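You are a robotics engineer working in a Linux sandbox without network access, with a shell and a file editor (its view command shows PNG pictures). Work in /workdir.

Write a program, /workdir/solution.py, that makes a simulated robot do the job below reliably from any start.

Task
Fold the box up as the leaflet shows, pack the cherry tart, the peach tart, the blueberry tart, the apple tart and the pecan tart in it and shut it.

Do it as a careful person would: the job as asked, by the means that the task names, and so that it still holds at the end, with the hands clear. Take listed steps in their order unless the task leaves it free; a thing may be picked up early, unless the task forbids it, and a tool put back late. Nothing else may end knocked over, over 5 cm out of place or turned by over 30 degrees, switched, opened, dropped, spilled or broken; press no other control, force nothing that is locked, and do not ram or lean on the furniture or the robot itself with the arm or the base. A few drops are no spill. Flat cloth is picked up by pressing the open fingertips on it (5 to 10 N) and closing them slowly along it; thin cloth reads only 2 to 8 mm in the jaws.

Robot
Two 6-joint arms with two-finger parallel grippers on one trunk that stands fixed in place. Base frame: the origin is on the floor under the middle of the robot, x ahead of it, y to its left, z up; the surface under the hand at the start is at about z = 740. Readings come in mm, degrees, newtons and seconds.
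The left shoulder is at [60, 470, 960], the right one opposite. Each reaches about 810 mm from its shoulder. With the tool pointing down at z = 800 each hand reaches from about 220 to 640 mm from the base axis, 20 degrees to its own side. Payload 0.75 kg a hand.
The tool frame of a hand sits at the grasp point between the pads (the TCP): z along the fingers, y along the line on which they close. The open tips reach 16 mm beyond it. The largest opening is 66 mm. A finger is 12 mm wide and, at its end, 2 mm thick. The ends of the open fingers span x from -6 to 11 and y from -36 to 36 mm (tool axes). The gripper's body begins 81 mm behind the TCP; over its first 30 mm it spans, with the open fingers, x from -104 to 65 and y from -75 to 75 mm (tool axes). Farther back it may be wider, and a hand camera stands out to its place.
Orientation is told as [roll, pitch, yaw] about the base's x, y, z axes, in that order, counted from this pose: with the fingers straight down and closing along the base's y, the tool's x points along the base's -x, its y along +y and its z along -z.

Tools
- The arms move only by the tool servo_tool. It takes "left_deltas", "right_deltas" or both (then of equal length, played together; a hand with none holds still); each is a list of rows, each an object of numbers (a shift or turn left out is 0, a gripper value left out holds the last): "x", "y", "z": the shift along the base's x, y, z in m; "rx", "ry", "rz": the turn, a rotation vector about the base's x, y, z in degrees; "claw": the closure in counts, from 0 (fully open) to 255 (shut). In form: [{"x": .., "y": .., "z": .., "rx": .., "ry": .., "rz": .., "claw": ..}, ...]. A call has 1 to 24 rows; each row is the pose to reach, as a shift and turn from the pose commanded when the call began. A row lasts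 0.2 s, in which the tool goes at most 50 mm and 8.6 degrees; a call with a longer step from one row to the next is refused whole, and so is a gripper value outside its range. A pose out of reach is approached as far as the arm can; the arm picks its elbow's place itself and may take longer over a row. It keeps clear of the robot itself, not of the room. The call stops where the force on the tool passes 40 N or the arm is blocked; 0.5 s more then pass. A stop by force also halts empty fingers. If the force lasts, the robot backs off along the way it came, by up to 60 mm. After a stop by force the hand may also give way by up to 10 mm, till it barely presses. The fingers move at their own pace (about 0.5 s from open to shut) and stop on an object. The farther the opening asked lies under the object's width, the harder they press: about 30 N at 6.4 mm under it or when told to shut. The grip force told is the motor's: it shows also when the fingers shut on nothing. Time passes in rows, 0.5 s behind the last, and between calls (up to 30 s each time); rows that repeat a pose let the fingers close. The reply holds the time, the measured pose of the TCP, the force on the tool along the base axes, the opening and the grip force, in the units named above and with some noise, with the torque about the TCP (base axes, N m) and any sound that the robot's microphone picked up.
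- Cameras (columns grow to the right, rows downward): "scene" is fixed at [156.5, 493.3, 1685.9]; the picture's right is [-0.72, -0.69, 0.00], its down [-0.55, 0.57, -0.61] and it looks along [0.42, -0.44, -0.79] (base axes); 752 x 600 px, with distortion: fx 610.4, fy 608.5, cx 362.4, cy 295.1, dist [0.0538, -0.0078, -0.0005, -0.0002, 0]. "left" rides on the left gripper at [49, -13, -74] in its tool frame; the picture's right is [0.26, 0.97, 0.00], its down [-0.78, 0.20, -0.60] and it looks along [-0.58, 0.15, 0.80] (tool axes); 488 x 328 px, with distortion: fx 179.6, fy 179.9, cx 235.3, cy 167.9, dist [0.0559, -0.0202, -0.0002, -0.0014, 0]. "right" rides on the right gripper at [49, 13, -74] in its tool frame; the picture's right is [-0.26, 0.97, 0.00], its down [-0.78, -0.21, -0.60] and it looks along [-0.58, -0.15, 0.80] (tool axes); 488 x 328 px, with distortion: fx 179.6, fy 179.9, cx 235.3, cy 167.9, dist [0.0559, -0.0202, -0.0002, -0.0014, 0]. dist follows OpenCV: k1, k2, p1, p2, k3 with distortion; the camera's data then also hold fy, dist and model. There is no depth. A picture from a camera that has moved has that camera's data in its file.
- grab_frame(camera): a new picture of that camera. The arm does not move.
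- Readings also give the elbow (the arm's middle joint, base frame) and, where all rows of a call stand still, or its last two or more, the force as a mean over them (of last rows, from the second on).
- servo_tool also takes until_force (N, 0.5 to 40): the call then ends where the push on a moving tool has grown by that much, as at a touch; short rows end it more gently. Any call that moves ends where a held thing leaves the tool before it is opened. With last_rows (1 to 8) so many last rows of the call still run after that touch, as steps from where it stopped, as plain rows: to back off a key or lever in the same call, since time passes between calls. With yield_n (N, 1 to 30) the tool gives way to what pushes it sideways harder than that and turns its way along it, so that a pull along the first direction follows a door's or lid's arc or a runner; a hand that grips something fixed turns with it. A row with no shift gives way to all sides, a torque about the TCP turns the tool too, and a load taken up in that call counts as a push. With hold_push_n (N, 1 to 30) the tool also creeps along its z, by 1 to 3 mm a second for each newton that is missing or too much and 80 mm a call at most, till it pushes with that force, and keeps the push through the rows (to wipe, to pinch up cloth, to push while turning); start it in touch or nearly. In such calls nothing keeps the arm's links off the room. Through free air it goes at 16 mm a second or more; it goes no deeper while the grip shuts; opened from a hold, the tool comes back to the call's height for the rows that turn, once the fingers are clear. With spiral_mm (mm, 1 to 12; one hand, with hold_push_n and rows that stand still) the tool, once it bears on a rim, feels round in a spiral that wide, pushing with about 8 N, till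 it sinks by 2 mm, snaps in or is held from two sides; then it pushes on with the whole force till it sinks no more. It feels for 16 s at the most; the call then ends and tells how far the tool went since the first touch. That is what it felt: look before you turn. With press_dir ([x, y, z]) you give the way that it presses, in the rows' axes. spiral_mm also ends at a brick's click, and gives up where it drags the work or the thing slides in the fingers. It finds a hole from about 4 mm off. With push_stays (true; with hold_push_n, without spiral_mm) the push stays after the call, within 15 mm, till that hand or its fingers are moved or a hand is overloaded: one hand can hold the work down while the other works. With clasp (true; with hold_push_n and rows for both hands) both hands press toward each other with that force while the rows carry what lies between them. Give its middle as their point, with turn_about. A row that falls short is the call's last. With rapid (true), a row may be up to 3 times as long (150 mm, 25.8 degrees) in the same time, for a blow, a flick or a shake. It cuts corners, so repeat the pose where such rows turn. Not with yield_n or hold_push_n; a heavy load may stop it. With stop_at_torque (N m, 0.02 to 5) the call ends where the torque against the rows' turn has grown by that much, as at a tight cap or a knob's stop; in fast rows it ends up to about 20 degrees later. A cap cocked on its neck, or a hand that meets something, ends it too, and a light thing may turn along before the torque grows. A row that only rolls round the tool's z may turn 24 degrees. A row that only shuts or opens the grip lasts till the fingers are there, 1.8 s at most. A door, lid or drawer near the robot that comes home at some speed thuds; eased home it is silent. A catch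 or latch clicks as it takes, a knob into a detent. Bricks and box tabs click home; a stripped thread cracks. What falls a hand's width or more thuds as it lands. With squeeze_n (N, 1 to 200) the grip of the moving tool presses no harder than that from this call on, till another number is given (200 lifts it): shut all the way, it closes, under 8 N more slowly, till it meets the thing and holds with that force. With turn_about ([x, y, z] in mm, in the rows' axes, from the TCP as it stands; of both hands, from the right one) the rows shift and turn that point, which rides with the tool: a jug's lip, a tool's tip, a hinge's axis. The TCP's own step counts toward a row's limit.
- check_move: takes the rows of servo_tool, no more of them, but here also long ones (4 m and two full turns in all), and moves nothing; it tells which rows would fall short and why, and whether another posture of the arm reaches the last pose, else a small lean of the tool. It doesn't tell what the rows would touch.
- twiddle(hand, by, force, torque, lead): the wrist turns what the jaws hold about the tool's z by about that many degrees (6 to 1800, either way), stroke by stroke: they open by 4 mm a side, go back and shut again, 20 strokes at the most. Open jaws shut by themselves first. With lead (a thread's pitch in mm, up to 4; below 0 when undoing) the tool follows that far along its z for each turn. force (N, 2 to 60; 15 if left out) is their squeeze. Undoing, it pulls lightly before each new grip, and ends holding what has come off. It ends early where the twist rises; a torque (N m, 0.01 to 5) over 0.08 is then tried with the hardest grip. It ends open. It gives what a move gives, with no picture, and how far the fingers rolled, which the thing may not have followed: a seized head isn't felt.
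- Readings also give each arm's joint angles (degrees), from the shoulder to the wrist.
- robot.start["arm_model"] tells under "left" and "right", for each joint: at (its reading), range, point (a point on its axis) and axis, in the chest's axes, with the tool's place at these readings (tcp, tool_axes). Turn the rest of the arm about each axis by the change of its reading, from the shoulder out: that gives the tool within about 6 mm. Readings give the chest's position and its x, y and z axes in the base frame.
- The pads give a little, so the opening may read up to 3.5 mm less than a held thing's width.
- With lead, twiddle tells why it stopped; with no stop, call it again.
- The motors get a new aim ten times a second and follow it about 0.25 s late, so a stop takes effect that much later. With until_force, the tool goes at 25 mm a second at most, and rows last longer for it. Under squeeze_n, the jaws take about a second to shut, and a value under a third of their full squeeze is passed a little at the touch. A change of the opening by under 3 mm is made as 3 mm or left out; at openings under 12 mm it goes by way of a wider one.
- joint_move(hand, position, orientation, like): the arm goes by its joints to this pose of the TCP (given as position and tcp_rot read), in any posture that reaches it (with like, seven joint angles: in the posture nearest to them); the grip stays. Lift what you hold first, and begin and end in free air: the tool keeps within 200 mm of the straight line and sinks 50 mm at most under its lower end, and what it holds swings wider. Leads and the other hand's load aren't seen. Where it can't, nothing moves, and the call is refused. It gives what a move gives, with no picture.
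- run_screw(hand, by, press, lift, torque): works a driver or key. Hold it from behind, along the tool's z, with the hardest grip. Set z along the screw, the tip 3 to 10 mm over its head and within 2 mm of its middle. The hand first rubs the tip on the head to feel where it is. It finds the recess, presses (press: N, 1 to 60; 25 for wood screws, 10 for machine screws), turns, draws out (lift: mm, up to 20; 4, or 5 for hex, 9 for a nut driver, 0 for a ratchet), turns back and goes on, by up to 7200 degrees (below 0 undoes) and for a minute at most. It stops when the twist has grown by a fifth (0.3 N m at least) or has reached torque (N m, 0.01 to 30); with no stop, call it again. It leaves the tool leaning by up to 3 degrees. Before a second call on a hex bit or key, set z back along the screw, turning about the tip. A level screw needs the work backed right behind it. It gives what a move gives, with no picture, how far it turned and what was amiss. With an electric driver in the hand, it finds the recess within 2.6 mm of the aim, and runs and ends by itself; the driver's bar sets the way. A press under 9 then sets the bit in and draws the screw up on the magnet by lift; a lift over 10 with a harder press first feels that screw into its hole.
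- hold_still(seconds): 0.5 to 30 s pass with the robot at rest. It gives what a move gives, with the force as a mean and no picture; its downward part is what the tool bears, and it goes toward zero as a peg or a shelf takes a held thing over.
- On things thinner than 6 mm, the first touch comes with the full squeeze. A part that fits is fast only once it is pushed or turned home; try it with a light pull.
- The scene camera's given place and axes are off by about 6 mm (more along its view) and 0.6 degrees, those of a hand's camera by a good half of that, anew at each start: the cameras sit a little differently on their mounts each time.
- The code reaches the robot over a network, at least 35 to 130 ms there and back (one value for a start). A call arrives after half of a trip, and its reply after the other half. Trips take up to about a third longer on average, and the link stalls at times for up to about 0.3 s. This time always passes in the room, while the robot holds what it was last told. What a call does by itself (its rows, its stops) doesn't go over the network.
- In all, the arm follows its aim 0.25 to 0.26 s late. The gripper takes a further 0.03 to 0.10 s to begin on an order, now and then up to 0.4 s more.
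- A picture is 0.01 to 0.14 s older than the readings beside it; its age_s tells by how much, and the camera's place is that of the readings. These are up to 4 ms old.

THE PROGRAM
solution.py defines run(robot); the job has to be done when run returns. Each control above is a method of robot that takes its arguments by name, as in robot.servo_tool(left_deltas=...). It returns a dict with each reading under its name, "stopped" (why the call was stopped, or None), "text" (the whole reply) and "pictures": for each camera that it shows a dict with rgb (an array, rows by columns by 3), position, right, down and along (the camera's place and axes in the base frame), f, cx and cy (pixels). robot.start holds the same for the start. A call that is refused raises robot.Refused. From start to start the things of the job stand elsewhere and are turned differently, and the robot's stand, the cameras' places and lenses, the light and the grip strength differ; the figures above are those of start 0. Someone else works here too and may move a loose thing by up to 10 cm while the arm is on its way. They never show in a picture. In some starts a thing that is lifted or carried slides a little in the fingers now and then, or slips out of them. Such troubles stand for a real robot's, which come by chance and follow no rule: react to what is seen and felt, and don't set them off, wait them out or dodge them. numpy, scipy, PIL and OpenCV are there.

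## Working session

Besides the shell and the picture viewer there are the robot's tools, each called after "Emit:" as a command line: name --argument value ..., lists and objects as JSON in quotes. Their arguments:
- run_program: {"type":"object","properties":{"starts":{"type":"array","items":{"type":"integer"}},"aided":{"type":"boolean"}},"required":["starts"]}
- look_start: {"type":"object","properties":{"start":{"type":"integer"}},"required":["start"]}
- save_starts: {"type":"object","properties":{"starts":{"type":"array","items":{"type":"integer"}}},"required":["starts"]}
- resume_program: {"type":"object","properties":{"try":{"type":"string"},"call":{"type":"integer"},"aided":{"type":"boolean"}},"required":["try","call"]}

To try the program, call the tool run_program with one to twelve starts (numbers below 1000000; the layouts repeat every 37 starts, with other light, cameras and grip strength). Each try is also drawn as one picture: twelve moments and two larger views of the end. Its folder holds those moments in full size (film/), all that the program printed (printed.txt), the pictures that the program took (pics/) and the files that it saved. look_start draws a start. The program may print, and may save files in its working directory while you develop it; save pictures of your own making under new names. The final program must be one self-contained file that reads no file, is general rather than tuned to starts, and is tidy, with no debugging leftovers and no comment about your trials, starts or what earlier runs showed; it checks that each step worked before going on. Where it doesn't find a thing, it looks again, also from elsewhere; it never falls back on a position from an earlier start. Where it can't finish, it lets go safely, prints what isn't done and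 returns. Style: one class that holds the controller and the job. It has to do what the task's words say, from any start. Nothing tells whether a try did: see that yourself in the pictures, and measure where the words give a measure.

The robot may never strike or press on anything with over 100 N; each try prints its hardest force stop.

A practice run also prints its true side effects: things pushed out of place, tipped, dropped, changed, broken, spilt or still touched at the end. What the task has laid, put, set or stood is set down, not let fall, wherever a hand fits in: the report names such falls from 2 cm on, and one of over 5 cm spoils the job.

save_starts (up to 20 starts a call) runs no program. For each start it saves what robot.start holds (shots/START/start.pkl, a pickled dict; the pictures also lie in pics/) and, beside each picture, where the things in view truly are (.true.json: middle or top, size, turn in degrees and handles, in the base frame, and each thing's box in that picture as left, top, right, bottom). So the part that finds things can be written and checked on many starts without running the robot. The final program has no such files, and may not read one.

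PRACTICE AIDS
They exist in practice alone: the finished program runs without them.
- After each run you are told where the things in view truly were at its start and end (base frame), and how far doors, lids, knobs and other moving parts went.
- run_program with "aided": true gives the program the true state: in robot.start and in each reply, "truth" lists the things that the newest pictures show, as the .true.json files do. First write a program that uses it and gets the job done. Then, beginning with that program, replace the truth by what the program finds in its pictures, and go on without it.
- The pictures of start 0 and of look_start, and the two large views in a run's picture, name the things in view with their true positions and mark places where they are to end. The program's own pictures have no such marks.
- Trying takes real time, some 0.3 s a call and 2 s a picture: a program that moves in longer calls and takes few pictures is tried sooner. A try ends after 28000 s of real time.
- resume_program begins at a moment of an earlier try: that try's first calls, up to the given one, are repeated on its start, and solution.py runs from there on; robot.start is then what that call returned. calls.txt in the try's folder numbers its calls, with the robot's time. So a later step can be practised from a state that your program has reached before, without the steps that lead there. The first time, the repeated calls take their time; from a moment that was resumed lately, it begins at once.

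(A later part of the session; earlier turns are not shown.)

View /workdir/v/a.png

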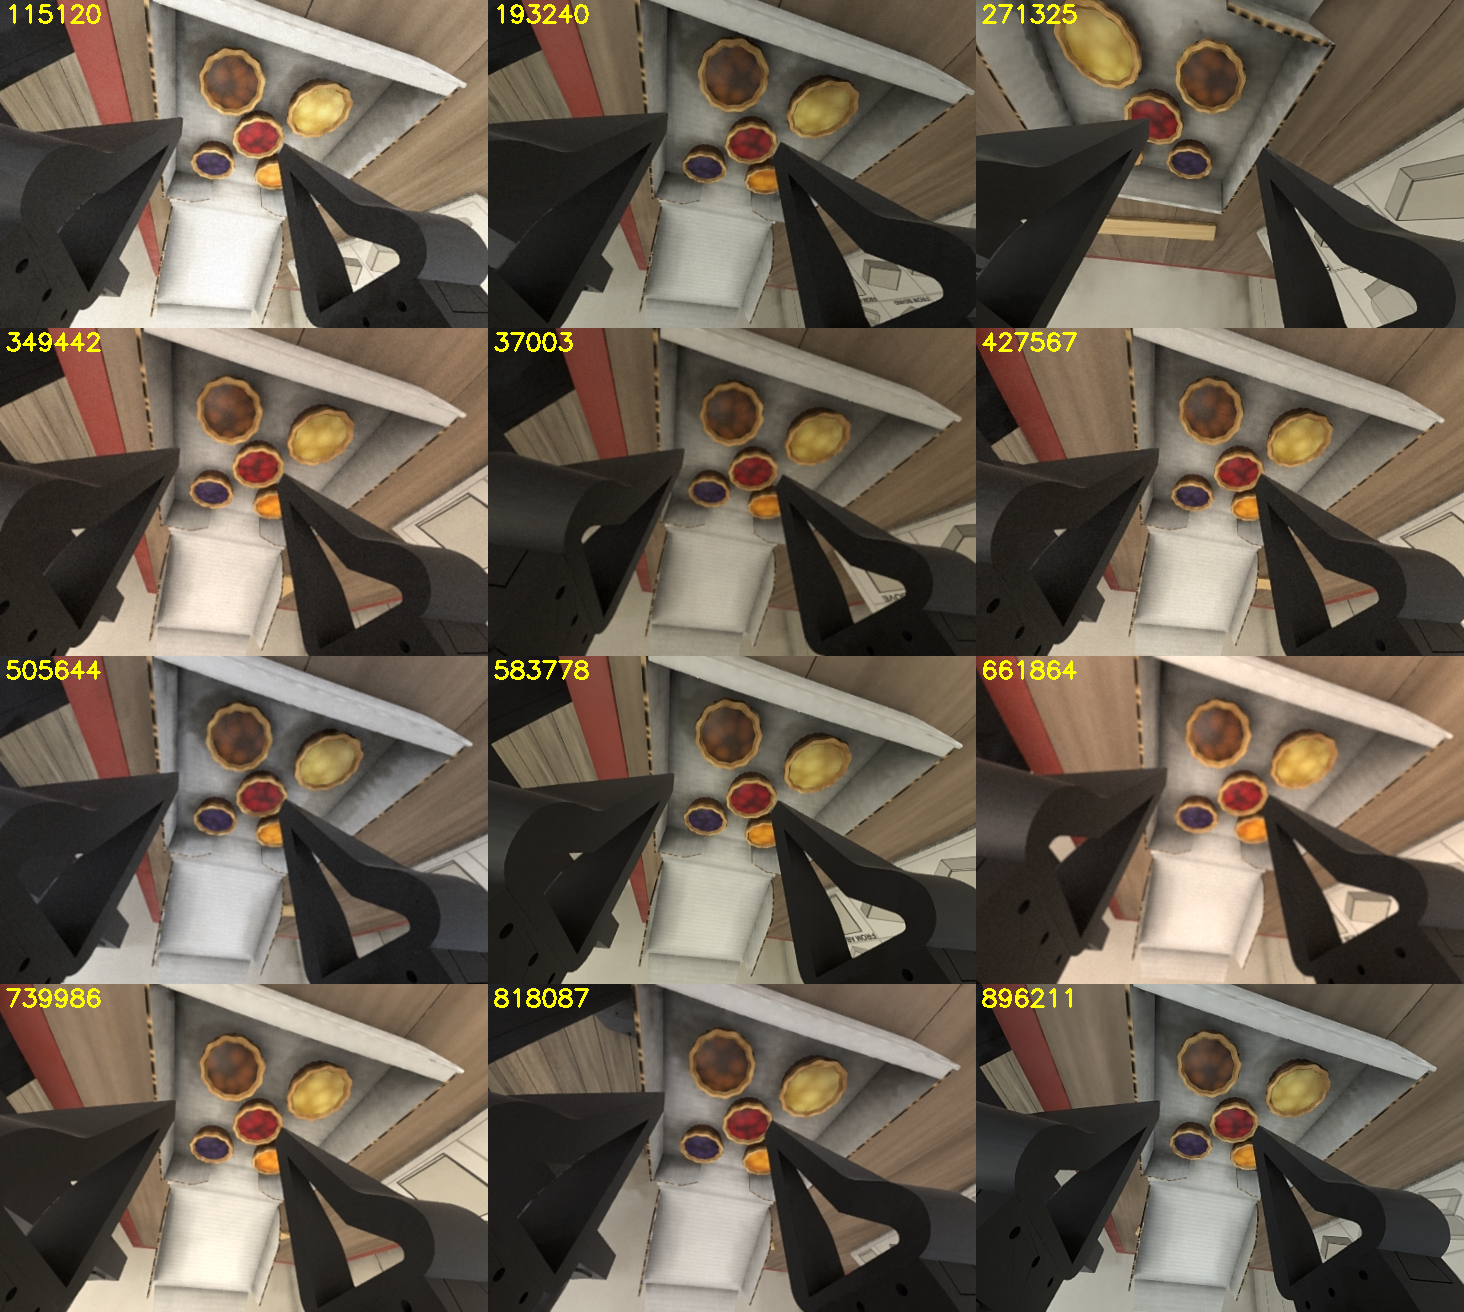

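View /workdir/v/b.png

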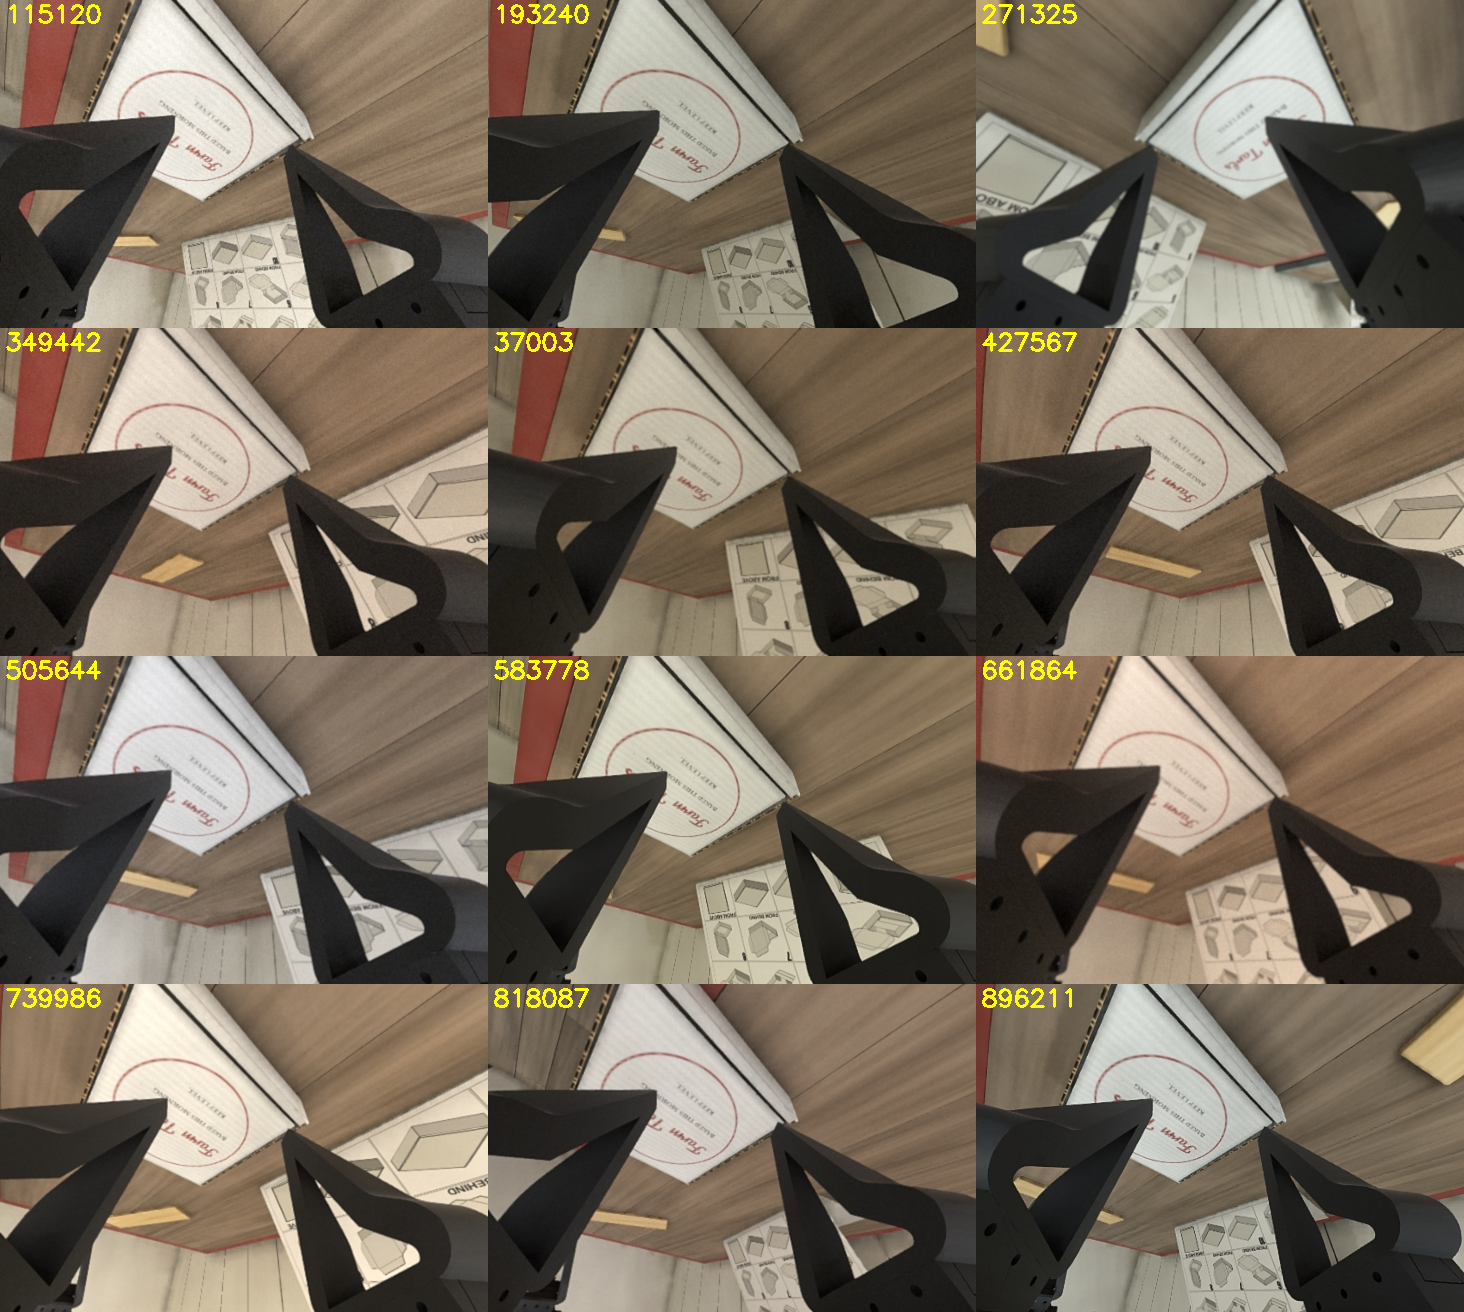

